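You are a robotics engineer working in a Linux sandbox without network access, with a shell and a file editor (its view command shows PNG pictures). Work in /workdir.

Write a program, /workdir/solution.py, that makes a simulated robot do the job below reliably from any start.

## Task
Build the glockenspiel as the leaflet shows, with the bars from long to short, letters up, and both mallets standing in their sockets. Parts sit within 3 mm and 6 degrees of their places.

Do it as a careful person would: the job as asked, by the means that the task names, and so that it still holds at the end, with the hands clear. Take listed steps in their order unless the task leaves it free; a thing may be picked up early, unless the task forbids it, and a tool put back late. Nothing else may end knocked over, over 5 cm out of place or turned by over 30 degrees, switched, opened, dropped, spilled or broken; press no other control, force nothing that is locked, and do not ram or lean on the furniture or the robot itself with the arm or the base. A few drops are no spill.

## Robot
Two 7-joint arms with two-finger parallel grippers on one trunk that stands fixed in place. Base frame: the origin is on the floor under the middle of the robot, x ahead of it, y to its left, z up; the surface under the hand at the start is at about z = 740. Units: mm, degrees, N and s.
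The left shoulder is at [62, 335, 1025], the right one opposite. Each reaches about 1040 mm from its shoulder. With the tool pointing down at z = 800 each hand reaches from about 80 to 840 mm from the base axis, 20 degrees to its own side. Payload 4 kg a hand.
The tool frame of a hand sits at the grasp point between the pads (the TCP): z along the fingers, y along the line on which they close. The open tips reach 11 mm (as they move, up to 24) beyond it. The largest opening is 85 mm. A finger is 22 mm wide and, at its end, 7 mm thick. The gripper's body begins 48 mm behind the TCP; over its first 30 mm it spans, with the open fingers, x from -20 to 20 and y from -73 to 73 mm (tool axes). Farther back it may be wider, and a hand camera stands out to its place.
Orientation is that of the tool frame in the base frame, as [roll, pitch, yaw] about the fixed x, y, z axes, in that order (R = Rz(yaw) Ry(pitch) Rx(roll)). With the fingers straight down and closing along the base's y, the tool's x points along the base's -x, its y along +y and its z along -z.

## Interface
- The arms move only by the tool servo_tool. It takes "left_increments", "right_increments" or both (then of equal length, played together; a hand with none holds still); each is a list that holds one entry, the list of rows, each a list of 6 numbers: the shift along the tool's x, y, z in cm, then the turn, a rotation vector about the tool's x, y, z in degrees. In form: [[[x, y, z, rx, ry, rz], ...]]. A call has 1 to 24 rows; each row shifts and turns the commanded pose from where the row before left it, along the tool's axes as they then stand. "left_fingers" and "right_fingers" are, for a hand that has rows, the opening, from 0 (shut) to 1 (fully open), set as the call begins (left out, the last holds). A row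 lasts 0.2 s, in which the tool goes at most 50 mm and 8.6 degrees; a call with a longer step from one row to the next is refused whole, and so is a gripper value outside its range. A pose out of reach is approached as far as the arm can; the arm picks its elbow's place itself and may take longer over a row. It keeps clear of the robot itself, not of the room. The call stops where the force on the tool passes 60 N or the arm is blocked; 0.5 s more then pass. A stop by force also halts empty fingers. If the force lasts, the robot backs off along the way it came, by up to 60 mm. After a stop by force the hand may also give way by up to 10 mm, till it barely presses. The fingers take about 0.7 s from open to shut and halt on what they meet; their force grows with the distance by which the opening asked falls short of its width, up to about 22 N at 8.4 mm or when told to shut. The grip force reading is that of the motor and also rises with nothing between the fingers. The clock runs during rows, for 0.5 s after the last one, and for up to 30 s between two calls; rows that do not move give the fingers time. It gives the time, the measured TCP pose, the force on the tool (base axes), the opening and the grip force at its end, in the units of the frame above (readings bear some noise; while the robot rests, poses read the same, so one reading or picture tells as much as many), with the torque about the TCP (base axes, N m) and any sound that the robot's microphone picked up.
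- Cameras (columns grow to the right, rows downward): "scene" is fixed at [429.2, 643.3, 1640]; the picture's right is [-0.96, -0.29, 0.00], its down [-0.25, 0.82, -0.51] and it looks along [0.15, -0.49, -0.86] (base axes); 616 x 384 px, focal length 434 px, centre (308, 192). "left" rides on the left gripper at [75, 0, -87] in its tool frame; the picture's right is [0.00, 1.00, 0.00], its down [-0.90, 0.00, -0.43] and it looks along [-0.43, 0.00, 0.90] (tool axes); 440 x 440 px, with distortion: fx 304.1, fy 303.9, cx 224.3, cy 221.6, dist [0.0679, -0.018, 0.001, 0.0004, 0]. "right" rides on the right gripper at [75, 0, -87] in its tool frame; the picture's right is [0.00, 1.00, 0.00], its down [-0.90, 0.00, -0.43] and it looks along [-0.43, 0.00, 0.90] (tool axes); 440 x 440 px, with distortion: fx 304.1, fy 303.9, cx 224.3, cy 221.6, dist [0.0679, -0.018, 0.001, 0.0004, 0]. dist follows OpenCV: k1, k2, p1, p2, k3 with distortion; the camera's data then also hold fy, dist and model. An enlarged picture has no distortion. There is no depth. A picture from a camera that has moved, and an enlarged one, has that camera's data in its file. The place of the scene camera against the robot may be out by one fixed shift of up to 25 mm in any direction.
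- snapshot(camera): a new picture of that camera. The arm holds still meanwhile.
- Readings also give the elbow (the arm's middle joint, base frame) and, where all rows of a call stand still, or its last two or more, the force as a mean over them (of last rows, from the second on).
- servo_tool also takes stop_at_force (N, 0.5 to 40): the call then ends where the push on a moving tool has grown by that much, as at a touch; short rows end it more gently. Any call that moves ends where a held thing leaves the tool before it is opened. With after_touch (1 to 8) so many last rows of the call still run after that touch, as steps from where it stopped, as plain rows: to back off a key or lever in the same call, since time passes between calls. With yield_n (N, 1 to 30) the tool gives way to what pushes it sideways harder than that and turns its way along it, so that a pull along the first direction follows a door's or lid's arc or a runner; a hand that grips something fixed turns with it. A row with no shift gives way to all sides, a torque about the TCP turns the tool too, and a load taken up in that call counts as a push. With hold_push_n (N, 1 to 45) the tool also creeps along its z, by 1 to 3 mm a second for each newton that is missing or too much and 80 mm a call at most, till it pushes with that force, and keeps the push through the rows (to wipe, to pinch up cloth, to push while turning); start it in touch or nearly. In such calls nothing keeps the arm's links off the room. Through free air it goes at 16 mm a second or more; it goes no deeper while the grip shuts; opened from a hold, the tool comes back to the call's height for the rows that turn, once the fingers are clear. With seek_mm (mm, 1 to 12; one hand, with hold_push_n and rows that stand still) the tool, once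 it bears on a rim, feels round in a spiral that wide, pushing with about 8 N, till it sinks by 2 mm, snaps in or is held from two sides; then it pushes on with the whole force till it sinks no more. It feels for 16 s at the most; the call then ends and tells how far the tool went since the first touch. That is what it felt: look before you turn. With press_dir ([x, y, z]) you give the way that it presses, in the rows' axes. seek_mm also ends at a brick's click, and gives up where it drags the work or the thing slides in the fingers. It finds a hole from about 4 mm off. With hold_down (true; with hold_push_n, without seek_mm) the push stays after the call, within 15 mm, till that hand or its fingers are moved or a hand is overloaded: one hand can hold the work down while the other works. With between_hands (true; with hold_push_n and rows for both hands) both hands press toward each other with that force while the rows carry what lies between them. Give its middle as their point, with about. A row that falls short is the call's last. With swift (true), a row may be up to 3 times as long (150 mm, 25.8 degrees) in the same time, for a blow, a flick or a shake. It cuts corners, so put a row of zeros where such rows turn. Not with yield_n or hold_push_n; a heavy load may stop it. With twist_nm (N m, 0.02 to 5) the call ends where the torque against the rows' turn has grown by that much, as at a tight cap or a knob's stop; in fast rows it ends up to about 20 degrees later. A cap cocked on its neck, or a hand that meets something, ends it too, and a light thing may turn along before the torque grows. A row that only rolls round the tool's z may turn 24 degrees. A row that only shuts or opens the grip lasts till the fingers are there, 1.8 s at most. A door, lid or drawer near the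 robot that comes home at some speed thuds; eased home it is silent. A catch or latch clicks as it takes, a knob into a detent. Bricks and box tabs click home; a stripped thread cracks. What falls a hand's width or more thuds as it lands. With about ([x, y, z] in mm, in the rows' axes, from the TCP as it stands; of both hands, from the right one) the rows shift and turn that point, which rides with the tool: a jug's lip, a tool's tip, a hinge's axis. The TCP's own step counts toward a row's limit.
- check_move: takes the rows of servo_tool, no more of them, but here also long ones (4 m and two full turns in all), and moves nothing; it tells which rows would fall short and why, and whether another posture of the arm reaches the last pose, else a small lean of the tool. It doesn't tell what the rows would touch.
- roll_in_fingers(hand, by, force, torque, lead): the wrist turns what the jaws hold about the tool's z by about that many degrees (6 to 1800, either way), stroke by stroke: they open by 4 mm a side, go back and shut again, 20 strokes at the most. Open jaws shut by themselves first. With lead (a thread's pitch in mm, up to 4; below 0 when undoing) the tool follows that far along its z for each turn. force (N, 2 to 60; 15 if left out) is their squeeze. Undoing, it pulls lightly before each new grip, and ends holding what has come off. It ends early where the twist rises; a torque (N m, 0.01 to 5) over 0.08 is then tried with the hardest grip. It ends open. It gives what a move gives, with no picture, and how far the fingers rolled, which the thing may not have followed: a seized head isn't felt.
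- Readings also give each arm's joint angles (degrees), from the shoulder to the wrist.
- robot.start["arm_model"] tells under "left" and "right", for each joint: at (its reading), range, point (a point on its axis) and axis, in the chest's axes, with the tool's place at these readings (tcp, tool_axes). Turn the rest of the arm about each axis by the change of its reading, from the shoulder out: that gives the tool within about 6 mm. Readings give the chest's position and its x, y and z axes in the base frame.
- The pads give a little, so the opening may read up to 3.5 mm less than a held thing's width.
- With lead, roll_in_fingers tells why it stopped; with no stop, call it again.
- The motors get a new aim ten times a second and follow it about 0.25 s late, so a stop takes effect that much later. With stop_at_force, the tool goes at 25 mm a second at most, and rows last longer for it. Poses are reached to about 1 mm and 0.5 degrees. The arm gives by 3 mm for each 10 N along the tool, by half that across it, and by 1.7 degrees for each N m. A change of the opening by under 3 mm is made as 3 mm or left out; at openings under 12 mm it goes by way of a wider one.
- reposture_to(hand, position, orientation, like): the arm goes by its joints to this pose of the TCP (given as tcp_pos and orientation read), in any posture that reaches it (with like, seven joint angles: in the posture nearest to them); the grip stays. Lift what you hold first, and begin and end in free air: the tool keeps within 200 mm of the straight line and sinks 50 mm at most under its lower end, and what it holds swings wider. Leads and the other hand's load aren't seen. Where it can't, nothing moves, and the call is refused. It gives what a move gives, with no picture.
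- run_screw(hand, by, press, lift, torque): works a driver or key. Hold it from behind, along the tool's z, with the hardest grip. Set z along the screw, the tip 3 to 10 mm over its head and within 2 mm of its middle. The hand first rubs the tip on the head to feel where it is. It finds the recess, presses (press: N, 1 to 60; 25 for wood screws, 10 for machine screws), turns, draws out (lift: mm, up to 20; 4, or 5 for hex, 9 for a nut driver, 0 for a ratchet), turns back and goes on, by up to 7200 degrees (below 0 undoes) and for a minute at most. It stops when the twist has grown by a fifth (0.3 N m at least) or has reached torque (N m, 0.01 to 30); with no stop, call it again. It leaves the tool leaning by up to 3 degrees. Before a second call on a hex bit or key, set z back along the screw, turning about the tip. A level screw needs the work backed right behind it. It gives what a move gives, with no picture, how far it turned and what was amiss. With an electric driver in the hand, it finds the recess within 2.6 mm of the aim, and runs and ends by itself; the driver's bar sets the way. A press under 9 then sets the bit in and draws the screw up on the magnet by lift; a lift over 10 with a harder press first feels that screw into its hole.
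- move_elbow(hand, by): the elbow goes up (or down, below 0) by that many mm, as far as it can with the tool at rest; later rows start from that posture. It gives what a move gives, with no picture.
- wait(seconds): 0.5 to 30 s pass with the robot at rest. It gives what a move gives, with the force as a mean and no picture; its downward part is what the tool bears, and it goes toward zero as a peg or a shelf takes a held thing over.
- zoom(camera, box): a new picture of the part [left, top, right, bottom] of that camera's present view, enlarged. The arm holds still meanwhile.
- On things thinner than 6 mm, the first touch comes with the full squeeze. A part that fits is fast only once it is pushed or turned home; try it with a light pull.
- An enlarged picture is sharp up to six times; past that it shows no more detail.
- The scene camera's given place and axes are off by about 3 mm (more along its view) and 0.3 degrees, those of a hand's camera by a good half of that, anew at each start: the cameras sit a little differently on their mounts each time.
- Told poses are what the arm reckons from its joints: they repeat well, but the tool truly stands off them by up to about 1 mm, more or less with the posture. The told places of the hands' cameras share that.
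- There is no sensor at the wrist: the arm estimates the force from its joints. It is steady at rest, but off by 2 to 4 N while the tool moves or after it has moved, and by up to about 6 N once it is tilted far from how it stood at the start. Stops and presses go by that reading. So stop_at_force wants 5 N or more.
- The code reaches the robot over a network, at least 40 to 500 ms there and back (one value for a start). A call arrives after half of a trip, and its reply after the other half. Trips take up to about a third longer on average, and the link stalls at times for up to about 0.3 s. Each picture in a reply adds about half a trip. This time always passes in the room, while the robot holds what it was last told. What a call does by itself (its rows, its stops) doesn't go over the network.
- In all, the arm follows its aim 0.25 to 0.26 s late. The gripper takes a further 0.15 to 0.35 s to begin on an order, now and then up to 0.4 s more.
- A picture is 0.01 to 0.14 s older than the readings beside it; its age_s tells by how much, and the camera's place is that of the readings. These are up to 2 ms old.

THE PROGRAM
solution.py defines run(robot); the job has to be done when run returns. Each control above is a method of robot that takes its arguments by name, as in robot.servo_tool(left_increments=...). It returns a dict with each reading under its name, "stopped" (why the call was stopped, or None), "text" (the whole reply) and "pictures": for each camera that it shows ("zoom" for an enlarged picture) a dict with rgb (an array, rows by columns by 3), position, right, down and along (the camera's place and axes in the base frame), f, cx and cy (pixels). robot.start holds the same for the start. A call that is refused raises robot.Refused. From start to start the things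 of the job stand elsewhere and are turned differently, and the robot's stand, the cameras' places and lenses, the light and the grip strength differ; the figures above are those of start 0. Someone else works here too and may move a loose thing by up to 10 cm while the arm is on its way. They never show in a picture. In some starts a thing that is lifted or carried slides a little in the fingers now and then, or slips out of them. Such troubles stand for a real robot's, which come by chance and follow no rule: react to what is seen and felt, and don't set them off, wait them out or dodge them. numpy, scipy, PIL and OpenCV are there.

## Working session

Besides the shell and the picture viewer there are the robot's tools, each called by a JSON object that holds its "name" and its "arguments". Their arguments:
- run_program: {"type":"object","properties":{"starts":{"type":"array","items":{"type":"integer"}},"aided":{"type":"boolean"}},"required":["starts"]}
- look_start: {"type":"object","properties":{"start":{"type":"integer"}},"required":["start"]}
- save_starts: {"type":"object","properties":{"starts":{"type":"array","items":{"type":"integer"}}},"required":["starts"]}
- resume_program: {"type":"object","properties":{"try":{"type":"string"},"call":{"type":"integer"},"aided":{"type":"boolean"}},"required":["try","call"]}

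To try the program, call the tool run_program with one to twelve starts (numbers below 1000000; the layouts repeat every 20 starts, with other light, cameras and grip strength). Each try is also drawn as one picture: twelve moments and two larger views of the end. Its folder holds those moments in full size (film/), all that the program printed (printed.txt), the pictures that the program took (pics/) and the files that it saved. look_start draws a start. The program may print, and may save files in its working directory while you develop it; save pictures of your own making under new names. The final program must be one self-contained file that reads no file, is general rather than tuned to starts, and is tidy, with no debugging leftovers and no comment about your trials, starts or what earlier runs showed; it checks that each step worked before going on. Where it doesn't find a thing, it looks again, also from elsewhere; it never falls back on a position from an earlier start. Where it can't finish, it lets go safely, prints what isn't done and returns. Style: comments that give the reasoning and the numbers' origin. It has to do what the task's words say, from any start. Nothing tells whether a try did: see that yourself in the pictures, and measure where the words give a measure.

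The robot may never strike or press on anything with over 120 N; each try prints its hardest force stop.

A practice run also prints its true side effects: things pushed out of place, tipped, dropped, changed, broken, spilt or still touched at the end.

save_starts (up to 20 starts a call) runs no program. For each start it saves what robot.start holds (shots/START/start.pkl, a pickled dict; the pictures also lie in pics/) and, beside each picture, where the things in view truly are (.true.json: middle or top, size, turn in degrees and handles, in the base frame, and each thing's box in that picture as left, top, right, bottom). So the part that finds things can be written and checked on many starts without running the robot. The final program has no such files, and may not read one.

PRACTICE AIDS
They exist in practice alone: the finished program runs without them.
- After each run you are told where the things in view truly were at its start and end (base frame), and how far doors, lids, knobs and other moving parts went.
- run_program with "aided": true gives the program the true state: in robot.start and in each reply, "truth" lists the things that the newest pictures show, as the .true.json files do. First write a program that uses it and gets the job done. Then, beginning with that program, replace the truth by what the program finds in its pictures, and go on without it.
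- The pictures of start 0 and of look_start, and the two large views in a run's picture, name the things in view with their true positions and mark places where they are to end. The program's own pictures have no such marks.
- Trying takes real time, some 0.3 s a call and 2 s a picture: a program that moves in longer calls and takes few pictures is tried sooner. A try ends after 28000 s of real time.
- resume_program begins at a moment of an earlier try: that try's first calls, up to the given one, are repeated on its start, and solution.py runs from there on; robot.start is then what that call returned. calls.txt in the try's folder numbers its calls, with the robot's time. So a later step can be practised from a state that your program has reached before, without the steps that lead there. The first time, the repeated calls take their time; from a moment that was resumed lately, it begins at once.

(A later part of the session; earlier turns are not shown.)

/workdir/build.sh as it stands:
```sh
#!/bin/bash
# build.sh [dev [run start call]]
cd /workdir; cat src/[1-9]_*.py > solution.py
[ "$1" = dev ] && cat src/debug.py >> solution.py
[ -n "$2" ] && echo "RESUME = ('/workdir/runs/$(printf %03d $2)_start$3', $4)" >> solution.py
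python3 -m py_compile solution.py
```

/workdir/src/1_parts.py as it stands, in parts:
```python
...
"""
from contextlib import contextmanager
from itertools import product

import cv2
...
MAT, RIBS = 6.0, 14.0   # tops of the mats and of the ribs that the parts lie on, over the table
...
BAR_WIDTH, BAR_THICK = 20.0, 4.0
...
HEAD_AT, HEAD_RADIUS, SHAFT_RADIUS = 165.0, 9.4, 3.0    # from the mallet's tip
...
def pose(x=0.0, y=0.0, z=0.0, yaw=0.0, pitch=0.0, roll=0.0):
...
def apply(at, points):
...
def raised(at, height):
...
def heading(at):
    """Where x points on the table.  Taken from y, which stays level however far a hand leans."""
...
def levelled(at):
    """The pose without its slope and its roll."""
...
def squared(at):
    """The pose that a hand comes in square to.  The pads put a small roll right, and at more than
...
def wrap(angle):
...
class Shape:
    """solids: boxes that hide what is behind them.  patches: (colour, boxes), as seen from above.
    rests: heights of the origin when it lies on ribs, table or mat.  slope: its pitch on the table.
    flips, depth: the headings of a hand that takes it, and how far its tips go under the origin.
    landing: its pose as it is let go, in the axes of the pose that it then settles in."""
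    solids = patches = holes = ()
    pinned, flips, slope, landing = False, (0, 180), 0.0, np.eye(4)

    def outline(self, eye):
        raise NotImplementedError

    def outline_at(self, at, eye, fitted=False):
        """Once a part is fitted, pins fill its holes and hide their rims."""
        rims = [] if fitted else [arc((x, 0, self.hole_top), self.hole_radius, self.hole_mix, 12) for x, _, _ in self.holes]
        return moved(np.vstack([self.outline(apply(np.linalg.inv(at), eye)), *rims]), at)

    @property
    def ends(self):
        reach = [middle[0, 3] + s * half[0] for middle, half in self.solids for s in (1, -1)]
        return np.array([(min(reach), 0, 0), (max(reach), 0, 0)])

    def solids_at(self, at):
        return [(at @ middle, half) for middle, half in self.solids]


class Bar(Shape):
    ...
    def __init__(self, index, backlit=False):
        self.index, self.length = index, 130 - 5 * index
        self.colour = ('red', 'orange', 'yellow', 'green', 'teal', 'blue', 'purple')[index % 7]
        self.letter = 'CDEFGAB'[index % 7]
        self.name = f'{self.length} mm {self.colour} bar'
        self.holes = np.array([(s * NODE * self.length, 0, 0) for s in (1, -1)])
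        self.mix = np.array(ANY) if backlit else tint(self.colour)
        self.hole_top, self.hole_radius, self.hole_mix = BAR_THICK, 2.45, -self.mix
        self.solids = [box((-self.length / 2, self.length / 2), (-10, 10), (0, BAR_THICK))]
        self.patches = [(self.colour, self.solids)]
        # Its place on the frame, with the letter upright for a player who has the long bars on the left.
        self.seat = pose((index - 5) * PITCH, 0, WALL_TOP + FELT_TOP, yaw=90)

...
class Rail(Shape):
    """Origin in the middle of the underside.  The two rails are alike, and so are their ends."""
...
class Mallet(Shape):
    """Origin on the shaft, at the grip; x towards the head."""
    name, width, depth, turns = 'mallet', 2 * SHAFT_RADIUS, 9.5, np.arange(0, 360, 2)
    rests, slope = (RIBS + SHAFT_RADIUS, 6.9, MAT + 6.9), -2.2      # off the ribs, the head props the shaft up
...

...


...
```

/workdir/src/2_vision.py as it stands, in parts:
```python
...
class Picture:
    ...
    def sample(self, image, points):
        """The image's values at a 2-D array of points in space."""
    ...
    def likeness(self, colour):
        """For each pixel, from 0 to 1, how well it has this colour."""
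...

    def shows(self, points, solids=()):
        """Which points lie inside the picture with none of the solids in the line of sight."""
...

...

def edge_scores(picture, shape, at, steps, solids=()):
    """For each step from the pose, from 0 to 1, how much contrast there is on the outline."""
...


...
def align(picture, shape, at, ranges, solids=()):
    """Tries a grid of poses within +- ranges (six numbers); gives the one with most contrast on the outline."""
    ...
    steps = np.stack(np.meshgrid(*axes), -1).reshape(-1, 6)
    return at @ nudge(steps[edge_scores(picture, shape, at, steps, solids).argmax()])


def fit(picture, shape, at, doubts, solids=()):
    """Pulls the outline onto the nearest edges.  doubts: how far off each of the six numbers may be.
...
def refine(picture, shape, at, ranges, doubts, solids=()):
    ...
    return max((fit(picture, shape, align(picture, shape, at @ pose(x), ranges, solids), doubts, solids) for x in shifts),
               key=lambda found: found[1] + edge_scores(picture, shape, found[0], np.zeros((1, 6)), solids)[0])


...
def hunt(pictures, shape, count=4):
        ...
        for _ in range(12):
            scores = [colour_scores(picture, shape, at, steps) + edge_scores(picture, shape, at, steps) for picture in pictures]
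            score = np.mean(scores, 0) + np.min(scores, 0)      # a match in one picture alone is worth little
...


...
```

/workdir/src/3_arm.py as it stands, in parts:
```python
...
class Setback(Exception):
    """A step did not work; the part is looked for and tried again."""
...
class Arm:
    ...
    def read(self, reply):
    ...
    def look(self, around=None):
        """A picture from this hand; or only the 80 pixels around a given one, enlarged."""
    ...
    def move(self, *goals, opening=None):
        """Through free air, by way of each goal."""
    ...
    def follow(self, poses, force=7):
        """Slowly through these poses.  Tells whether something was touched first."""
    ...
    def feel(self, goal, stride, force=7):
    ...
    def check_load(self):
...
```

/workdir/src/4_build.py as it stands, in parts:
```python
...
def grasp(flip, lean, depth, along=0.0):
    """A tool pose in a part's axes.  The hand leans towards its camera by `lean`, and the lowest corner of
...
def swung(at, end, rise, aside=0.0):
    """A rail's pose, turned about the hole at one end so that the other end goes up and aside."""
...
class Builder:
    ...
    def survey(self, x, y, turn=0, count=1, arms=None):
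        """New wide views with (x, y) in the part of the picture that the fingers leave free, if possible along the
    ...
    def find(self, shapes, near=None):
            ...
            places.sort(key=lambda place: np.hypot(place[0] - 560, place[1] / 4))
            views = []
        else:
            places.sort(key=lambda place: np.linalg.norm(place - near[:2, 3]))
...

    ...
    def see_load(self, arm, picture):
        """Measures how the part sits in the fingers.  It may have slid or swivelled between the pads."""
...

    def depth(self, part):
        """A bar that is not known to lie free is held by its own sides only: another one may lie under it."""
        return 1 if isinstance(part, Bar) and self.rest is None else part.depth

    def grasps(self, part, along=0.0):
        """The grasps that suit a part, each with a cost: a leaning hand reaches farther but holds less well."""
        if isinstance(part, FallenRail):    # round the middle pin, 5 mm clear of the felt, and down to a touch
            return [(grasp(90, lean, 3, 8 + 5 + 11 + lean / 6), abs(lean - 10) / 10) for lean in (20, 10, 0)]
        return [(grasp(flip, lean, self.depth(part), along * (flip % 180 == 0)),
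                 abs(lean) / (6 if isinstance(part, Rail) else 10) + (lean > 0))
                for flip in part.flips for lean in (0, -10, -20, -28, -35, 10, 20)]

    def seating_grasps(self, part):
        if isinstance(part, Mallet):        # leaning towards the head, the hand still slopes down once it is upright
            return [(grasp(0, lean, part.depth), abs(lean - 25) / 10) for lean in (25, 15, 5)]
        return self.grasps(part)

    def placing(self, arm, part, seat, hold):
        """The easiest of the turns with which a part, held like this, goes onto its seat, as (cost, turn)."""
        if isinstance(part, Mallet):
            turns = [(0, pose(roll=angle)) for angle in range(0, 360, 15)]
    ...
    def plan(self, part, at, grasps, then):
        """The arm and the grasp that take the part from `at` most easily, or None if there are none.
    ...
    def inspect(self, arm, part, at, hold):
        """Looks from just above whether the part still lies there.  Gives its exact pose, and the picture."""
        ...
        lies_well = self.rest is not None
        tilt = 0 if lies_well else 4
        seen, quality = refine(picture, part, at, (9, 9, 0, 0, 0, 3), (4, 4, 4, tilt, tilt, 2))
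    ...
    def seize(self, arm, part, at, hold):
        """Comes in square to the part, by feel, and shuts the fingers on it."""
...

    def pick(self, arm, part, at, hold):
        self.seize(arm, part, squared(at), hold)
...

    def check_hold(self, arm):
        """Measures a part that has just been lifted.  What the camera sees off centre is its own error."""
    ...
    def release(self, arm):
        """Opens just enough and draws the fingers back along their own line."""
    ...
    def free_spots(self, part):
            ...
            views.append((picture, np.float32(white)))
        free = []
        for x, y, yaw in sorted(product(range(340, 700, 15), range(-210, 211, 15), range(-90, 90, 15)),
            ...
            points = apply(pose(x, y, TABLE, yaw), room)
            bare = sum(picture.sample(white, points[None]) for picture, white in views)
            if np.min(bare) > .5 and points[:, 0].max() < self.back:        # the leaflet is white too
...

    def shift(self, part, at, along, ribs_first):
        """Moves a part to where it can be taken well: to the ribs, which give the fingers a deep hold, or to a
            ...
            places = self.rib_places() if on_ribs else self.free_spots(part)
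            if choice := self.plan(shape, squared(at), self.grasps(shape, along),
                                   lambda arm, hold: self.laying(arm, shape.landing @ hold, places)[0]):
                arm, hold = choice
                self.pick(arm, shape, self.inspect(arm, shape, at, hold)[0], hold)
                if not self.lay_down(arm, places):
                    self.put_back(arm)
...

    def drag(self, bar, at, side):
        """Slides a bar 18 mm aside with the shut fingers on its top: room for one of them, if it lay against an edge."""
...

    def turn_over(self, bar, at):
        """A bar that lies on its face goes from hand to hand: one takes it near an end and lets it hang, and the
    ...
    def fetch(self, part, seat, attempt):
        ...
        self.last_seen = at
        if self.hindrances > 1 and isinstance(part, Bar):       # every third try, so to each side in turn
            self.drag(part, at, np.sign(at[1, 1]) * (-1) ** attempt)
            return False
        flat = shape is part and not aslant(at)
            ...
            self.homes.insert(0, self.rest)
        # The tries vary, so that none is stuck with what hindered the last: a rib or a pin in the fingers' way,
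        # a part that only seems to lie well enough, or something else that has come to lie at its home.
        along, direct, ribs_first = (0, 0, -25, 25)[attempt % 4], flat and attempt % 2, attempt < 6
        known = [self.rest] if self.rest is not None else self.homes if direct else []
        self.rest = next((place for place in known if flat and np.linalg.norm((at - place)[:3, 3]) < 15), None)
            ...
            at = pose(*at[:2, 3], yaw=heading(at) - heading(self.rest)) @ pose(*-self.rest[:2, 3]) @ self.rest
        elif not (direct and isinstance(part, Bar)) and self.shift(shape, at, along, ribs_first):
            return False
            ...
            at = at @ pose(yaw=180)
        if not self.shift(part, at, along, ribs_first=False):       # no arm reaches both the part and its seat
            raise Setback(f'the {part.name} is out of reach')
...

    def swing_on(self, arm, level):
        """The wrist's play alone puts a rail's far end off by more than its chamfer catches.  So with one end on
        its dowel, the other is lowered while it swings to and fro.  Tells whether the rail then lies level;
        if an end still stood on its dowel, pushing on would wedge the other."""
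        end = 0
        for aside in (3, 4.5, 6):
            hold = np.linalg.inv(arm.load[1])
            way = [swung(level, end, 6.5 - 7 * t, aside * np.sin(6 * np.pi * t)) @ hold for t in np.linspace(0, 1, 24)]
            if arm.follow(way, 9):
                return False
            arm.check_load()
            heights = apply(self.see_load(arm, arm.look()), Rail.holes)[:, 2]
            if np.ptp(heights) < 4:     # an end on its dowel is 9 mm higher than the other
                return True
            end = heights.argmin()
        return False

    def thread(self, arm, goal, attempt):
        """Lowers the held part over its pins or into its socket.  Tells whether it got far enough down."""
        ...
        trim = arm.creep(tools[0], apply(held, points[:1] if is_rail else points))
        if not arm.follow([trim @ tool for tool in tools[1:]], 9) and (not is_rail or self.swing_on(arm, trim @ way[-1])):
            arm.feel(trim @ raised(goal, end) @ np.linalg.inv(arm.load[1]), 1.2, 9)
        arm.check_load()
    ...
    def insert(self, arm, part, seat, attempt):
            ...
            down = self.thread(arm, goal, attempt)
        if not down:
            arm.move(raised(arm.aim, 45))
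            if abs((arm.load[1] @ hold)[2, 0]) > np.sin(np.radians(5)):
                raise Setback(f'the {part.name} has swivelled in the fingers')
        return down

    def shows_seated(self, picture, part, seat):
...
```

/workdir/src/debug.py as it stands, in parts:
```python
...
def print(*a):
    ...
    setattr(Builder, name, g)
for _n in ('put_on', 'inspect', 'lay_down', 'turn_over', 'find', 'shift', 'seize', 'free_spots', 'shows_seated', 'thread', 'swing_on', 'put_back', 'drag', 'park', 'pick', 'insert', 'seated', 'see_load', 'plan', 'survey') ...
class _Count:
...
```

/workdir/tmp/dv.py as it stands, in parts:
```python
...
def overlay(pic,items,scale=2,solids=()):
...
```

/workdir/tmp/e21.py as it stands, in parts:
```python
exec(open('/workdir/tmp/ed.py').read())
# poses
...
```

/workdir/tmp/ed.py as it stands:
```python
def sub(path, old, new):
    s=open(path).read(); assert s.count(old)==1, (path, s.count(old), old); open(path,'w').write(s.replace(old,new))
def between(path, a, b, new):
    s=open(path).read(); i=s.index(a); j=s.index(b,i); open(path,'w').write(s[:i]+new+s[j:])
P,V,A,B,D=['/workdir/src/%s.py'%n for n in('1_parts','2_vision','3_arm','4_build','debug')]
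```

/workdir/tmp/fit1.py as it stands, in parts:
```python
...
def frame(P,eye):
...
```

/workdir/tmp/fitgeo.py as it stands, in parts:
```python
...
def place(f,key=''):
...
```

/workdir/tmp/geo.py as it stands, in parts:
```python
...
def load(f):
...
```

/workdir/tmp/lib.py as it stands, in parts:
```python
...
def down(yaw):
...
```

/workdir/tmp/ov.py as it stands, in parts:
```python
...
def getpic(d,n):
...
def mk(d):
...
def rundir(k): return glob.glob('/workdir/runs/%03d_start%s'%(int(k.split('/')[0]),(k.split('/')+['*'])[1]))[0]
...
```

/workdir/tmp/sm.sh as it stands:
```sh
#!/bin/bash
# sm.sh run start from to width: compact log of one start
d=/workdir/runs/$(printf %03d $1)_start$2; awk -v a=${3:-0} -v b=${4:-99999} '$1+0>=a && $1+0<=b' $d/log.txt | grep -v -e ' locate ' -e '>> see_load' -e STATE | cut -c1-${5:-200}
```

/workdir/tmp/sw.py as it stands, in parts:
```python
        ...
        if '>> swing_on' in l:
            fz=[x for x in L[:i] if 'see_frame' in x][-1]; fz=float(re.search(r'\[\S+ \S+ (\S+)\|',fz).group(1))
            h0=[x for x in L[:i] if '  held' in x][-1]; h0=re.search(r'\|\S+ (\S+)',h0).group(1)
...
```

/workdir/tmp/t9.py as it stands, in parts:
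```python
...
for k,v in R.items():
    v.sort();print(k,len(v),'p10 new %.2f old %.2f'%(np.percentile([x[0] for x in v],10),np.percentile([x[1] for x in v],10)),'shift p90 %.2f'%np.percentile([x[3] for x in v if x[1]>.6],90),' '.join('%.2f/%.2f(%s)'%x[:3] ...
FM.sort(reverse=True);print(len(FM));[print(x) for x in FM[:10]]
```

View /workdir/tmp/a.png

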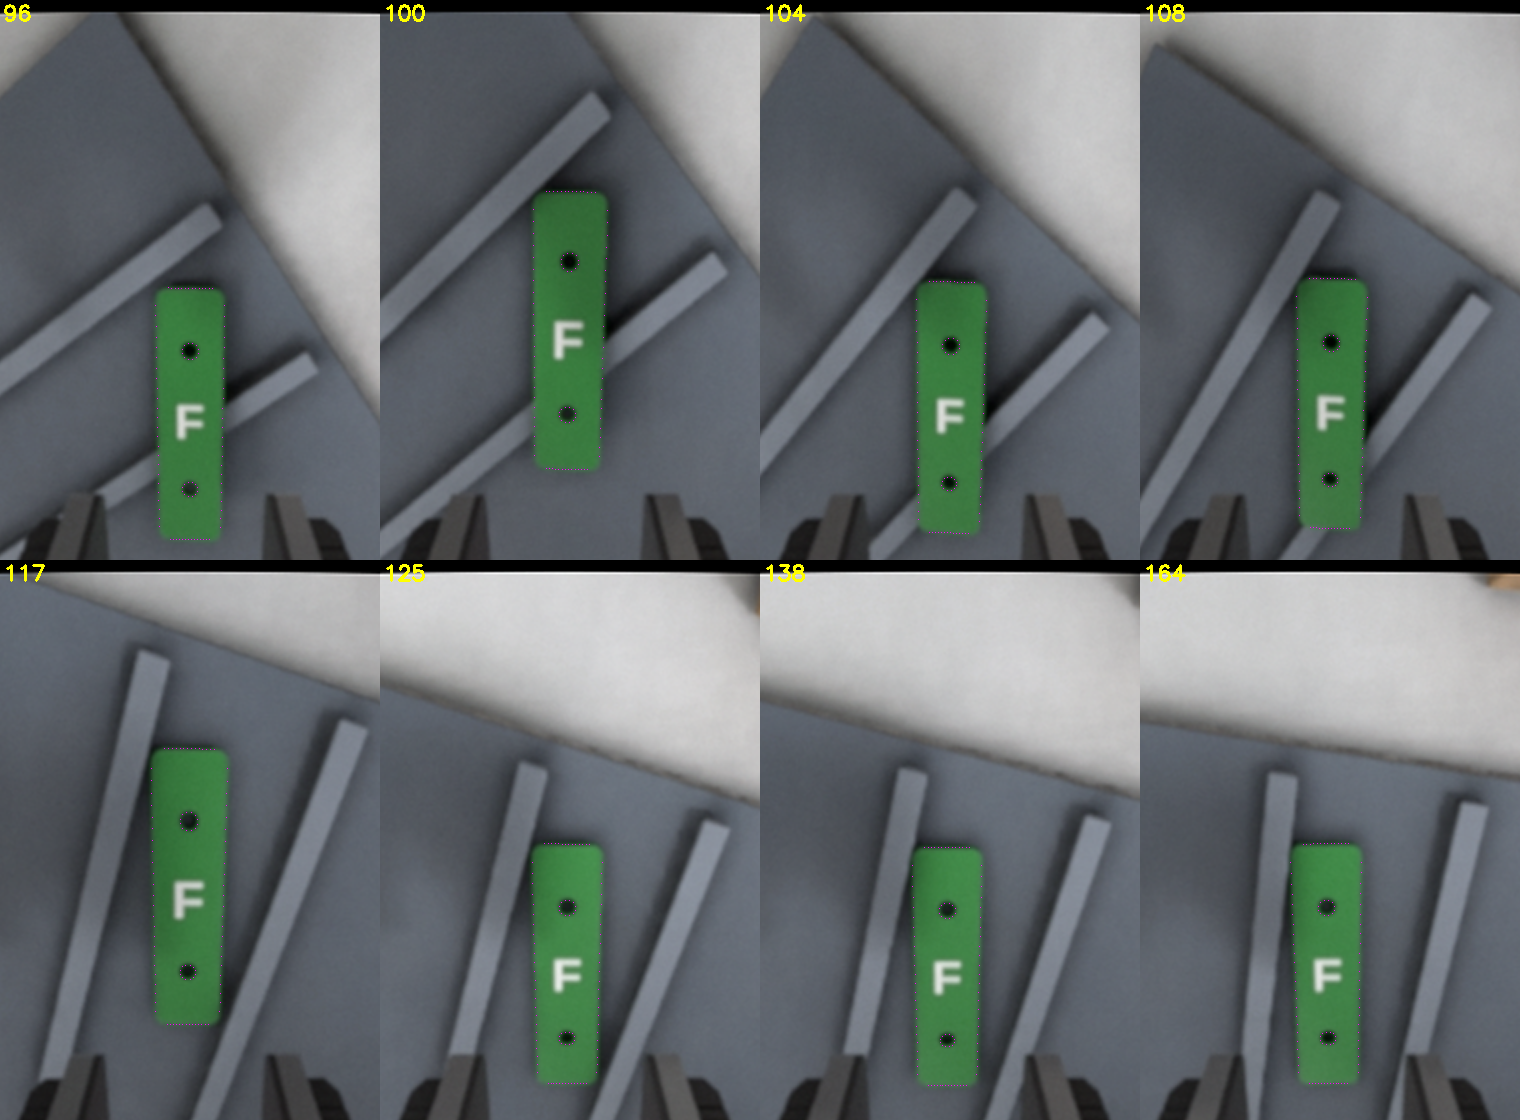

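```bash
cd /workdir && python3 - <<'E'
import cv2,numpy as np
ims=[cv2.imread('shots/%d/pics/000_left.png'%k) for k in (0,10,7)]
exec(open('/workdir/tmp/ov.py').read().split("if __name__")[0])
ims.append(overlay(getpic(rundir('24/30'),110),[],1))
cv2.imwrite('tmp/a.png',np.hstack([cv2.resize(i,(480,480),interpolation=cv2.INTER_CUBIC) for i in ims]))
E
grep -n -i -E 'board|mat' tmp/lay.txt | head -8 | cut -c1-250; python3 -c "
import json;t=json.load(open('/workdir/shots/10/pics/000_scene.true.json'));t=t['things'] if isinstance(t,dict) else t
for x in t: print(x['name'],x.get('centre'),x['size'],x.get('turn'))"
```

```text
glockenspiel frame [499.0, -63.0, 763.0] [306.0, 143.0, 47.0] None
pin rail [428.0, -324.0, 768.0] [306.0, 14.0, 29.0] None
pin rail [429.0, -374.0, 768.0] [306.0, 14.0, 29.0] None
long red chime bar [545.0, 261.0, 756.0] [20.0, 130.0, 4.0] None
long orange chime bar [381.0, 256.0, 756.0] [20.0, 125.0, 4.0] None
long yellow chime bar [344.0, -273.0, 756.0] [20.0, 120.0, 4.0] None
long green chime bar [384.0, 156.0, 756.0] [20.0, 115.0, 4.0] None
teal chime bar [542.0, 361.0, 756.0] [20.0, 110.0, 4.0] None
blue chime bar [378.0, 356.0, 756.0] [20.0, 105.0, 4.0] None
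purple chime bar [548.0, 161.0, 756.0] [20.0, 100.0, 4.0] None
short red chime bar [382.0, 206.0, 756.0] [20.0, 95.0, 4.0] None
short orange chime bar [543.0, 311.0, 756.0] [20.0, 90.0, 4.0] None
short yellow chime bar [379.0, 306.0, 756.0] [20.0, 85.0, 4.0] None
short green chime bar [546.0, 211.0, 756.0] [20.0, 80.0, 4.0] None
wooden mallet [427.0, -426.0, 757.0] [19.0, 19.0, 175.0] None
wooden mallet [428.0, -471.0, 757.0] [19.0, 19.0, 175.0] None
```

View /workdir/tmp/a.png

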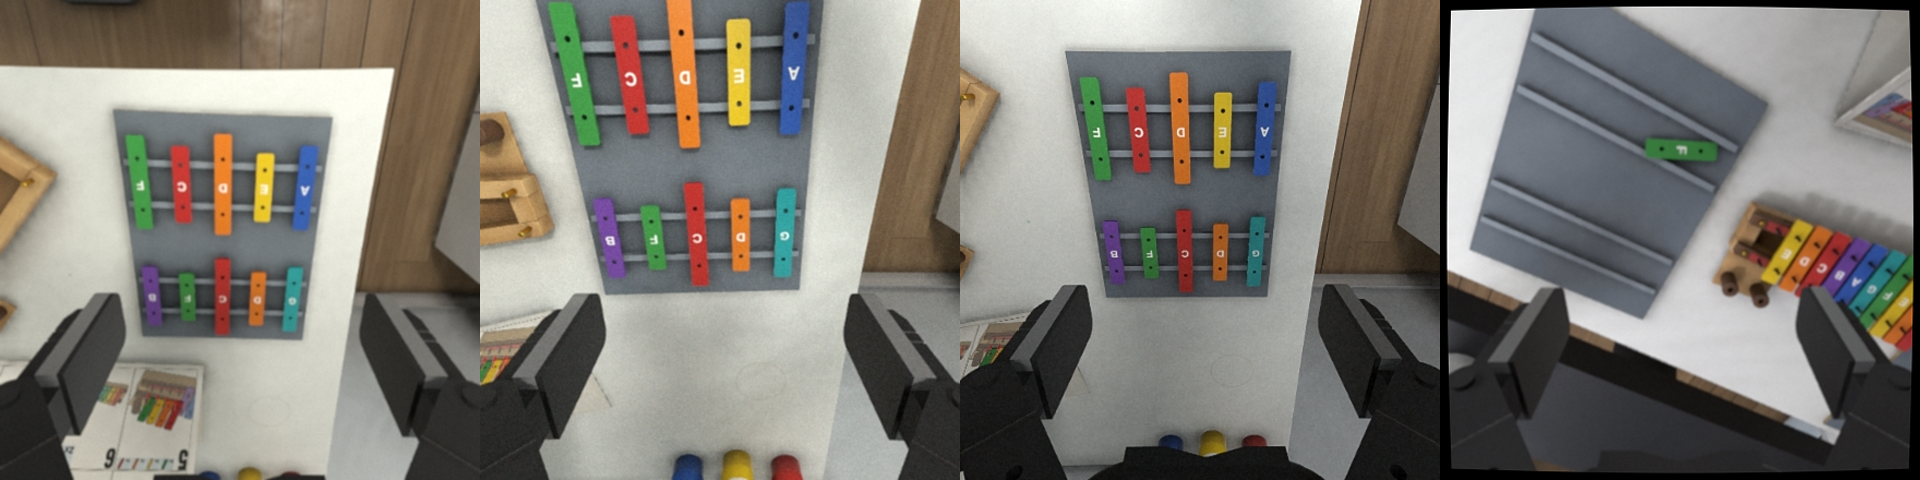

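```bash
cd /workdir && cat > tmp/t20.py <<'E'
exec(open('/workdir/tmp/ov.py').read().split("if __name__")[0])
P_=lambda T:'[%.1f %.1f %.1f|%.1f %.1f %.1f]' % (*T[:3, 3], *Rotation.from_matrix(T[:3, :3]).as_euler('xyz', degrees=True))
d=rundir('24/30');F=pickle.load(open(d+'/fits.pkl','rb'))
for f in F:
    if f[1]=='inspect' and f[7][3]>0 and f[2][0]=='Bar':
        p=getpic(d,f[0]);s=mk(f[2]);out=[]
        for dd in ((4,4,4,4,4,2),(4,4,6,10,10,2)):
            at,q=fit(p,s,f[3],dd); out.append('%s %.2f'%(P_(at),q))
        at,q=fit(p,s,f[4],(4,4,4,4,4,2)); out.append('%s %.2f'%(P_(at),q))
        if f[0]<125: print(f[0],s.length,*out)
E
python3 tmp/t20.py; tmp/sm.sh 24 30 612 660 175 | grep -e grip -e inspect -e plan -e PRINT -e hunt| sed 's/ moved.*//; s/ q \[.*\] ey -\?[0-9]*//'; tmp/sm.sh 24 30 449 453 175 | sed 's/ moved.*//; s/ q \[.*\] ey -\?[0-9]*//'
```

```text
74 90 [543.2 291.2 755.9|-3.8 -1.7 -10.2] 0.82 [543.3 291.4 755.9|0.7 -1.6 -10.2] 0.84 [543.3 291.2 756.2|-4.0 -1.8 -10.2] 0.82
78 90 [542.2 277.3 755.0|0.5 -0.5 -11.5] 0.93 [542.2 277.3 755.3|1.2 -0.9 -11.5] 0.91 [542.2 277.3 755.5|0.6 -1.2 -11.5] 0.91
96 80 [528.2 183.7 755.1|-1.3 7.0 -34.3] 0.98 [528.0 183.7 754.5|-2.4 8.1 -34.3] 1.00 [528.0 183.8 754.5|-2.0 8.0 -34.3] 0.98
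100 80 [532.6 189.4 754.3|-1.6 4.7 -40.3] 0.93 [532.5 189.4 753.7|-5.3 5.9 -40.3] 0.98 [532.6 189.4 754.1|-2.9 5.2 -40.3] 0.95
104 80 [535.8 194.0 753.7|-2.5 4.5 -48.4] 0.84 [535.6 194.0 753.2|-6.3 5.1 -48.4] 0.89 [535.6 194.0 753.2|-4.7 5.1 -48.4] 0.91
108 80 [540.6 196.6 753.5|-2.7 2.8 -56.3] 0.86 [540.4 196.7 752.6|-7.4 3.8 -56.2] 0.86 [540.5 196.6 753.2|-5.2 3.2 -56.2] 0.89
112 80 [546.5 200.4 752.2|-2.1 2.8 -64.0] 0.84 [546.3 200.5 751.5|-7.5 3.4 -64.0] 0.89 [546.4 200.4 752.0|-4.8 3.0 -64.0] 0.84
117 80 [548.8 201.5 746.6|-0.3 -0.7 -71.2] 0.95 [548.8 201.5 746.9|-0.6 -1.2 -71.2] 0.95 [548.8 201.5 746.9|-0.4 -1.1 -71.2] 0.95
121 80 [548.9 203.5 746.3|0.2 1.2 -71.3] 0.89 [548.9 203.7 746.8|0.3 1.6 -71.3] 0.89 [548.8 203.7 747.0|0.2 1.7 -71.3] 0.89
  612   hunt [72, 73] 90 mm orange bar 0.56 [542.7 291.8 749.1|2.5 7.2 168.1] 0.56 [542.7 291.7 749.1|2.3 7.5 168.0] 0.56 [542.8 291.7 749.3|2.5 7.5 168.1]
  612 >> plan 90 mm orange bar   
  612    plan left [0.0 0.0 23.1|180.0 0.0 0.0]
  612 >> inspect left 90 mm orange bar  
  618   fit 74 inspect 90 mm orange bar q=0.82 [543.2 291.2 756.0|-3.6 -1.8 -10.2]
  625 servo 301 grip l 1 [543.5 291.4 781.4|179.9 -1.8 -10.3] lag [1.02 -0.21 -2.36 -0.10 0.05 0.14] w 0.0 F [-1.6, 0.8, 1.0] stopped in row
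  625 PRINT the fingers missed the 90 mm orange bar
  627 servo 302 grip l 1 [543.5 291.4 781.7|179.9 -1.8 -10.3] lag [0.01 0.00 -0.30 -0.10 0.05 0.14] w 10.0 F [-1.1, 0.3, 1.3]  
  637   hunt [76, 77] 90 mm orange bar 0.94 [541.1 277.8 747.1|0.0 0.0 168.4] 0.90 [541.2 277.9 747.0|0.0 0.0 168.3] 1.00 [540.8 277.5 748.6|0.0 0.0 168.4]
  637 >> plan 90 mm orange bar   
  637    plan left [-25.0 0.0 23.1|180.0 0.0 0.0]
  637 >> inspect left 90 mm orange bar  
  645   fit 78 inspect 90 mm orange bar q=0.91 [542.2 277.3 755.1|0.4 -0.7 -11.5]
  651 servo 314 grip l 1 [517.2 282.9 777.8|-179.9 -0.7 -11.7] lag [-0.33 -0.48 0.02 0.10 0.03 0.18] w 20.1 F [-1.0, 0.3, 1.4]  
  660 servo 319 grip l 1 [516.4 308.9 777.9|180.0 -0.2 1.7] lag [0.30 0.17 -2.37 -0.00 0.17 0.08] w 30.4 F [-2.1, 0.9, 0.6]  
  450 servo 196 grip l 1 [378.2 356.1 774.2|180.0 0.0 1.5] lag [0.29 0.10 -0.65 -0.00 -0.00 0.15] w 20.1 F [-1.0, 1.1, 1.9]  
  451 servo 197 move l 2 [378.0 355.8 819.7|180.0 -0.1 1.6] lag [0.08 0.40 -1.15 -0.00 0.10 0.05] w 20.1 F [-1.5, 0.7, 1.5]  
  451 look 49 left [378.0 355.8 819.7|180.0 -0.1 1.6] 20.1
  451   fit 49 see_load 105 mm blue bar q=0.25 [384.3 358.3 796.5|0.0 -0.1 1.3]
  451   fit 49 see_load 105 mm blue bar q=0.27 [383.2 357.9 793.1|-0.3 16.4 0.7]
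  451 PRINT the 105 mm blue bar is not to be made out in the fingers
  451 >> lay_down left 
  452 servo 199 move l 10 [377.9 356.0 823.7|180.0 -0.1 1.5] lag [-162.51 1.02 -17.50 -0.00 0.10 0.21] w 0.0 F [-0.4, 0.5, 1.3] stopped in 
  452 PRINT the 105 mm blue bar slipped out of the fingers
  452 >> park left
```

```bash
cd /workdir && cp -r src tmp/src_024
cat > tmp/t21.py <<'E'
exec(open('/workdir/tmp/ov.py').read().split("if __name__")[0])
steps=np.array([(0,y,z,0,0,0) for y in np.arange(-4,4.1,.5) for z in np.arange(-9,9.1,1.5)])
res={'out':[], 'on':[]}
for d in sorted(glob.glob('/workdir/runs/02[34]_start*')):
    F=pickle.load(open(d+'/fits.pkl','rb'));fr=None;seen=set()
    for f in F:
        if f[1]=='see_frame' and f[5]>.55: fr=f
        if f[1]=='see_load' and f[2][0]=='Rail' and fr and f[0] not in seen:
            seen.add(f[0]);at=fr[4];rel=np.linalg.inv(at)@f[4]
            if abs(rel[0,3])>70 or abs(rel[1,3])>45 or (d.endswith('31') and f[0]>10): continue
            p=getpic(d,f[0]);frame=mk(fr[2]);sol=Rail().solids_at(f[4])
            if len(frame.fitted)==0 and rel[1,3]<-10: frame.fitted=[(Rail(),Rail.seats[0])]
            sc=[edge_scores(p,frame,raised(at,h),steps,sol).max() for h in (-54,0,54)]
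            k='out' if rel[2,3]>80 else 'on'
            res[k].append('%.2f/%.2f'%((sc[1],sc[2]) if k=='out' else (sc[0],sc[1])))
print('standing (stands/hangs):',*res['out']);print('hanging (stands/hangs):',*res['on'])
E
python3 tmp/t21.py
```

```text
standing (stands/hangs): 0.89/0.20 0.67/0.45 0.96/0.25 0.88/0.19 0.91/0.22 0.81/0.20 0.91/0.25 0.76/0.40 0.95/0.21 0.80/0.21 0.93/0.25 0.81/0.24 0.91/0.33 0.88/0.23 0.92/0.25 0.72/0.38 0.93/0.22 0.85/0.21 0.90/0.32 0.66/0.40 0.87/0.23 0.78/0.20 0.73/0.25 0.26/0.23 0.90/0.25 0.85/0.23 0.90/0.36 0.75/0.39 0.87/0.21 0.83/0.40 0.91/0.28 0.91/0.28 0.76/0.37
hanging (stands/hangs): 0.13/0.83 0.13/0.79 0.11/0.82 0.08/0.79 0.10/0.88 0.11/0.69 0.20/0.79 0.16/0.77 0.11/0.83 0.09/0.78 0.23/0.79 0.26/0.66 0.14/0.83 0.25/0.81 0.18/0.82 0.13/0.75 0.17/0.81 0.27/0.87 0.17/0.74 0.13/0.65 0.15/0.83 0.13/0.84 0.13/0.78 0.12/0.74 0.13/0.85 0.11/0.68 0.16/0.80 0.29/0.73 0.16/0.87 0.18/0.78 0.13/0.82 0.12/0.77 0.14/0.90 0.13/0.85 0.13/0.77 0.12/0.73 0.07/0.80 0.08/0.82 0.19/0.77 0.12/0.74 0.10/0.72 0.16/0.80 0.13/0.83 0.13/0.75 0.11/0.74 0.09/0.85 0.10/0.82 0.09/0.78 0.09/0.77 0.13/0.80 0.12/0.81 0.18/0.70 0.21/0.73 0.12/0.81 0.06/0.88 0.14/0.80 0.14/0.79 0.01/0.87 0.03/0.88 0.15/0.81 0.17/0.85 0.11/0.86 0.11/0.84 0.13/0.90 0.16/0.90 0.16/0.81 0.29/0.78
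```

```bash
cd /workdir && cat > tmp/e1.py <<'E'
exec(open('/workdir/tmp/ed.py').read())
# --- parts
sub(P,"from contextlib import contextmanager\n","from contextlib import contextmanager\nfrom functools import cached_property\n")
sub(P,"""    flips, depth: the headings of a hand that takes it, and how far its tips go under the origin.
""","""    flips, depth: the headings of a hand that takes it, and how far its tips go under the origin.
    leeway: how far from the origin it can be taken as well.
""")
sub(P,"pinned, flips, slope, landing = False, (0, 180), 0.0, np.eye(4)","pinned, flips, leeway, slope, landing = False, (0, 180), 0.0, 0.0, np.eye(4)")
sub(P,"""        self.name = f'{self.length} mm {self.colour} bar'
""","""        self.name, self.leeway = f'{self.length} mm {self.colour} bar', self.length / 2 - 14
""")
sub(P,"name, width, depth, turns = 'mallet', 2 * SHAFT_RADIUS, 9.5, np.arange(0, 360, 2)","name, width, depth, leeway, turns = 'mallet', 2 * SHAFT_RADIUS, 9.5, 25, np.arange(0, 360, 2)")
# --- vision
sub(V,"""    def shows(self, points, solids=()):""","""    @cached_property
    def bare(self):
        \"\"\"For each pixel, whether it shows the white table.  Light shade passes too.\"\"\"
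        _, saturation, brightness = cv2.split(self.hsv)
        return np.float32((saturation < .15) & (brightness > .65 * np.percentile(brightness, 85)))

    def room(self, at):
        \"\"\"The share of bare table where the fingers come down, on both sides of this pose.\"\"\"
        return self.sample(self.bare, apply(at, [list(product(range(-14, 15, 4), (-24, -19, -15, 15, 19, 24), [0]))])).mean()

    def shows(self, points, solids=()):""")
sub(V,"def edge_scores(picture, shape, at, steps, solids=()):","def edge_scores(picture, shape, at, solids=(), steps=np.zeros((1, 6))):")
sub(V,"edge_scores(picture, shape, at, steps, solids).argmax()","edge_scores(picture, shape, at, solids, steps).argmax()")
sub(V,"edge_scores(picture, shape, found[0], np.zeros((1, 6)), solids)[0]","edge_scores(picture, shape, found[0], solids)[0]")
sub(V,"edge_scores(picture, shape, at, steps) for picture","edge_scores(picture, shape, at, (), steps) for picture")
# --- build
between(B,"    def depth(self, part):","    def seating_grasps",'''    def depth(self, part):
        """Under a bar that is not known to lie on the ribs, there is less room for the finger tips."""
        return 3 if isinstance(part, Bar) and self.rest is None else part.depth

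    def grasps(self, part):
        """The grasps that suit a part, each with a cost: a leaning hand reaches farther but holds less well."""
        if isinstance(part, FallenRail):    # round the middle pin, 5 mm clear of the felt, and down to a touch
            return [(grasp(90, lean, 3, 8 + 5 + 11 + lean / 6), abs(lean - 10) / 10) for lean in (20, 10, 0)]
        return [(grasp(flip, lean, self.depth(part)), abs(lean) / (6 if isinstance(part, Rail) else 10) + (lean > 0))
                for flip in part.flips for lean in (0, -10, -20, -28, -35, 10, 20)]

    def roomiest(self, arm, part, at, hold):
        """Shifts a grasp along a part that lies badly.  Bare table beside it is best, then a raised end, then
        the middle.  Once the fingers have been hindered, the next best place is taken."""
        def cost(place):
            return (self.cost(arm, squared(at) @ place @ hold) - 10 * self.sights[0].room(at @ place)
                    - (at @ place)[2, 3] + abs(place[0, 3]) / 20)
        return sorted((pose(side * part.leeway) for side in (0, 1, -1)), key=cost)[self.hindrances % 3] @ hold

''')
sub(B,"tilt = 0 if lies_well else 4","tilt = 0 if lies_well else 8")
between(B,"    def pick(self","    def check_hold",'''    def lift(self, arm):
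        """Lifts the held part and tells whether it came free.  A rail that sticks on the dowels takes the
        frame along; it is then set down again and pressed home."""
        start, (part, held) = arm.aim, arm.load
        arm.move(raised(start, 45))
        if not isinstance(part, Rail) or np.linalg.norm((arm.tool @ held - self.frame_at)[:2, 3]) > 110:
            return True
        picture, solids = arm.look(), part.solids_at(arm.tool @ held)
        standing = align(picture, self.frame, self.frame_at, (0, 8, 4, 0, 0, 1.5), solids)
        if edge_scores(picture, self.frame, standing, solids)[0] > .5:      # its ends may be out of view, so no fit
            return True
        arm.feel(raised(start, -25), 1.2, 12)
        return False

    def pick(self, arm, part, at, hold):
        self.seize(arm, part, squared(at), hold)
        self.taken_at, self.hindrances = arm.aim, 0
        if not self.lift(arm):
            self.release(arm)
            raise Setback(f'the {part.name} sticks on the frame')

''')
between(B,"        views = []\n        for picture in self.survey(self.frame_at[0, 3] - 40","        free = []","""        pictures = self.survey(self.frame_at[0, 3] - 40, 0) + self.survey(self.frame_at[0, 3] + 80, 0)
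""")
sub(B,"bare = sum(picture.sample(white, points[None]) for picture, white in views)","bare = sum(picture.sample(picture.bare, points[None]) for picture in pictures)")
sub(B,"def shift(self, part, at, along, ribs_first):","def shift(self, part, at, ribs_first):")
sub(B,"self.grasps(shape, along),","self.grasps(shape),")
sub(B,"""                self.pick(arm, shape, self.inspect(arm, shape, at, hold)[0], hold)
""","""                at, _ = self.inspect(arm, shape, at, hold)
                self.pick(arm, shape, at, self.roomiest(arm, shape, at, hold))
""")
between(B,"    def drag(self","    def turn_over",'''    def ways_out(self, bar, at):
        """Shifts that may give the fingers room beside a bar.  If one is open, the first goes lengthwise till an
        end is over bare table; between two ribs that is the only way.  The others go 18 mm aside."""
        picture, course = self.sights[0], levelled(at)
        ribs = np.angle(sum(np.exp(2j * np.radians(heading(home) + 90)) for home in self.homes), deg=True) / 2
        if self.homes and abs(wrap(2 * (heading(course) - ribs))) < 50:
            course = pose(*at[:3, 3], ribs)
        aside, vivid = [side * 18 * course[:3, 1] for side in (1, -1)], picture.likeness('vivid')
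        for distance, side in product(range(10, 250, 5), (1, -1)):
            way = [(side * (bar.length / 2 + x), y, RIBS / 2) for x in range(8, distance + 12, 4) for y in (-8, 0, 8)]
            if (picture.room(course @ pose(side * (bar.leeway + distance - 5))) > .9
                    and picture.sample(vivid, apply(course, [way])).max() < .5):
                return [side * distance * course[:3, 0], *aside]
        return aside

    def drag(self, bar, at):
        """Slides a bar, with the shut fingers on its top.  Each time another of the ways is taken."""
        ways = self.ways_out(bar, at)
        way = ways[self.hindrances // 3 % len(ways)]
        self.hindrances += 1
        if choice := self.plan(bar, at, [(grasp(flip, 0, -BAR_THICK), 0) for flip in (0, 180)],
                               lambda arm, hold: self.cost(arm, pose(*way) @ levelled(at) @ hold)):
            arm, hold = choice
            top = levelled(self.inspect(arm, bar, at, hold)[0]) @ hold
            arm.move(raised(top, 30), raised(top, 12), opening=0)
            arm.feel(raised(top, -10), 1.2)
            pressed = raised(arm.aim, -3)       # the arm gives by that much under 10 N
            arm.follow([pressed, *arm.way(pressed, pose(*way) @ pressed, 4, arm.last_joint)[0]], 20)
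            self.last_seen = pose(*way) @ at
            arm.move(raised(arm.aim, 30))

''')
sub(B,"""        if self.hindrances > 1 and isinstance(part, Bar):       # every third try, so to each side in turn
            self.drag(part, at, np.sign(at[1, 1]) * (-1) ** attempt)
""","""        if self.hindrances % 3 == 2 and isinstance(part, Bar):      # two grasps have failed
            self.drag(part, at)
""")
between(B,"        # The tries vary, so that none","        known = [self.rest]","""        # The tries vary, so that none is stuck with what hindered the last: a part that only seems to lie
        # well enough, or something else that has come to lie at its home.
        direct, ribs_first = flat and attempt % 2 and not self.hindrances, attempt < 6 + self.hindrances
""")
sub(B,"self.shift(shape, at, along, ribs_first)","self.shift(shape, at, ribs_first)")
sub(B,"self.shift(part, at, along, ribs_first=False)","self.shift(part, at, ribs_first=False)")
between(B,"    def swing_on(self","    def thread(self",'''    def swing_on(self, arm, level):
        """The wrist's play alone puts a rail's far end off by more than its chamfer catches.  So with one end on
        its dowel, the other is lowered while it swings to and fro.  As the rail swivels in the fingers under
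        2 N, an end may stay up.  Then the hand sinks on, and bears on it once the other end is down."""
        end, hold = 0, np.linalg.inv(arm.load[1])
        for stage, aside in enumerate((3, 4.5, 6)):
            way = [swung(raised(level, -3.5 * max(t - 1, 0)), end, 6.5 * max(1 - t, 0), aside * np.sin(6 * np.pi * t))
                   for t in stage + np.linspace(0, 1, 24)]
            stopped = arm.follow([at @ hold for at in way], 12)
            arm.check_load()
            heights = apply(self.see_load(arm, arm.look()), Rail.holes)[:, 2]
            if stopped or np.ptp(heights) < 4:      # an end on top of its dowel is 9 mm higher than the other
                return
            end = heights.argmin()

''')
sub(B,"""        if not arm.follow([trim @ tool for tool in tools[1:]], 9) and (not is_rail or self.swing_on(arm, trim @ way[-1])):
""","""        if not arm.follow([trim @ tool for tool in tools[1:]], 9):
            if is_rail:
                self.swing_on(arm, trim @ way[-1])
""")
sub(B,"""        if not down:
            arm.move(raised(arm.aim, 45))
            if abs((arm.load[1] @ hold)[2, 0]) > np.sin(np.radians(5)):
                raise Setback(f'the {part.name} has swivelled in the fingers')
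        return down
""","""        if down or not self.lift(arm):
            return True
        if abs((arm.load[1] @ hold)[2, 0]) > np.sin(np.radians(5)):
            raise Setback(f'the {part.name} has swivelled in the fingers')
        return False
""")
sub(D,"'put_back', 'drag',","'put_back', 'drag', 'lift',")
E
python3 tmp/e1.py && ./build.sh && grep -n "edge_scores" tmp/*.py | cut -d: -f1 | sort -u | tr '\n' ' '; cat tmp/dv.py | head -12
cat > tmp/t21.py <<'E'
exec(open('/workdir/tmp/ov.py').read().split("if __name__")[0])
res={'out':[], 'on':[]}
for d in sorted(glob.glob('/workdir/runs/02[34]_start*')):
    F=pickle.load(open(d+'/fits.pkl','rb'));fr=None;seen=set()
    for f in F:
        if f[1]=='see_frame' and f[5]>.55: fr=f
        if f[1]=='see_load' and f[2][0]=='Rail' and fr and f[0] not in seen:
            seen.add(f[0]);at=fr[4];rel=np.linalg.inv(at)@f[4]
            if abs(rel[0,3])>70 or abs(rel[1,3])>45 or (d.endswith('31') and f[0]>10): continue
            p=getpic(d,f[0]);frame=mk(fr[2]);sol=Rail().solids_at(f[4])
            k='out' if rel[2,3]>80 else 'on'
            for h in ((0,) if k=='out' else (-45,-55)):
                res[k].append(edge_scores(p,frame,align(p,frame,raised(at,h),(0,8,4,0,0,1.5),sol),sol)[0])
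print('standing',np.round(sorted(res['out'])[:8],2));print('hanging',np.round(sorted(res['on'])[-8:],2))
E
python3 tmp/t21.py
cat > tmp/t22.py <<'E'
exec(open('/workdir/tmp/ov.py').read().split("if __name__")[0])
d=rundir('24/30');F=pickle.load(open(d+'/fits.pkl','rb'))
b=Builder.__new__(Builder);b.homes=[f[4] for f in F if f[1]=='inspect' and f[7][3]==0 and f[2][0]=='Bar']
for f in F:
    if f[1]=='inspect' and f[7][3]>0 and f[2][0]=='Bar' and f[0]<130:
        b.sights=[getpic(d,f[0]-2)];bar=mk(f[2]);at=f[4]
        print(f[0],[np.round(w[:2]) for w in b.ways_out(bar,at)],[round(b.sights[0].room(at@pose(s*bar.leeway)),2) for s in (0,1,-1)])
E
python3 tmp/t22.py
```

```text
tmp/e1.py tmp/e4.py tmp/e5.py tmp/e6.py tmp/t21.py tmp/t6.py import pickle,json,time,sys,glob
exec(open('/workdir/src/1_parts.py').read()+open('/workdir/src/2_vision.py').read())
def toolpose(s,h):
    r,p,y=s[h+'_orientation']; return pose(*s[h+'_tcp_pos'],yaw=y,pitch=p,roll=r)
def startpic(i,h):
    s=pickle.load(open(f'/workdir/shots/{i}/start.pkl','rb'));p=s['pictures'][h]
    return Picture(p,white_point(p['rgb']),gripper_solids(toolpose(s,h),s[h+'_width']))
def overlay(pic,items,scale=2,solids=()):
    im=cv2.resize(np.uint8(np.clip(pic.rgb[:,:,::-1]*255,0,255)),None,fx=scale,fy=scale,interpolation=cv2.INTER_CUBIC)
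    for sh,at in items:
        for u in pic.edges(sh,at,solids)[1]: cv2.circle(im,tuple(int(x) for x in np.round((u+.5)*scale-.5)),0 if scale<2 else 1,(0,255,0),-1)
    return im
standing [0.28 0.65 0.66 0.71 0.72 0.73 0.73 0.77]
hanging [0.28 0.28 0.31 0.31 0.31 0.32 0.32 0.35]Traceback (most recent call last):
  File "/workdir/tmp/t22.py", line 3, in <module>
    b=Builder.__new__(Builder);b.homes=[f[4] for f in F if f[1]=='inspect' and f[7][3]==0 and f[2][0]=='Bar']
      ^^^^^^^
NameError: name 'Builder' is not defined
```

```bash
cd /workdir && sed -i "2s|.*|exec(''.join(open(f).read() for f in sorted(glob.glob('/workdir/src/[1-4]_*.py'))))|" tmp/dv.py && python3 tmp/t22.py; grep -n STATE runs/024_start30/log.txt | tail -3; grep STATE runs/024_start31/log.txt | head -3; sed -n 1,12p runs/024_start30/calls.txt | cut -c1-150
```

```text
74 [array([ 74., -13.]), array([ 3., 18.]), array([ -3., -18.])] [np.float32(0.0), np.float32(0.05), np.float32(0.06)]
78 [array([ 73., -15.]), array([ 4., 18.]), array([ -4., -18.])] [np.float32(0.0), np.float32(0.06), np.float32(0.06)]
96 [array([ 79., -54.]), array([10., 15.]), array([-10., -15.])] [np.float32(0.06), np.float32(0.06), np.float32(0.04)]
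100 [array([ 69., -58.]), array([12., 14.]), array([-12., -14.])] [np.float32(0.04), np.float32(0.08), np.float32(0.08)]
104 [array([ 53., -60.]), array([13., 12.]), array([-13., -12.])] [np.float32(0.02), np.float32(0.1), np.float32(0.0)]
108 [array([ 42., -62.]), array([15., 10.]), array([-15., -10.])] [np.float32(0.05), np.float32(0.08), np.float32(0.0)]
112 [array([  2., -55.]), array([18.,  1.]), array([-18.,  -1.])] [np.float32(0.11), np.float32(0.09), np.float32(0.05)]
117 [array([  2., -65.]), array([18.,  1.]), array([-18.,  -1.])] [np.float32(0.16), np.float32(0.25), np.float32(0.25)]
121 [array([  2., -60.]), array([18.,  1.]), array([-18.,  -1.])] [np.float32(0.0), np.float32(0.0), np.float32(0.05)]
125 [array([  2., -60.]), array([18.,  1.]), array([-18.,  -1.])] [np.float32(0.08), np.float32(0.08), np.float32(0.13)]
128 [array([  2., -60.]), array([18.,  1.]), array([-18.,  -1.])] [np.float32(0.09), np.float32(0.04), np.float32(0.08)]
826:  711 STATE 354 insert
861:  728 STATE 368 put_on
883:  743 STATE 377 insert
   28 STATE 7 put_on
   68 STATE 15 insert
  102 STATE 32 insert
1 4.6 s servo_tool
2 9.3 s servo_tool
3 23.3 s servo_tool
4 23.5 s snapshot
5 27.1 s servo_tool
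6 30.1 s servo_tool
7 30.3 s snapshot
8 62.1 s servo_tool
9 62.3 s snapshot
10 63.8 s servo_tool
11 65.7 s servo_tool
12 67.7 s servo_tool
```

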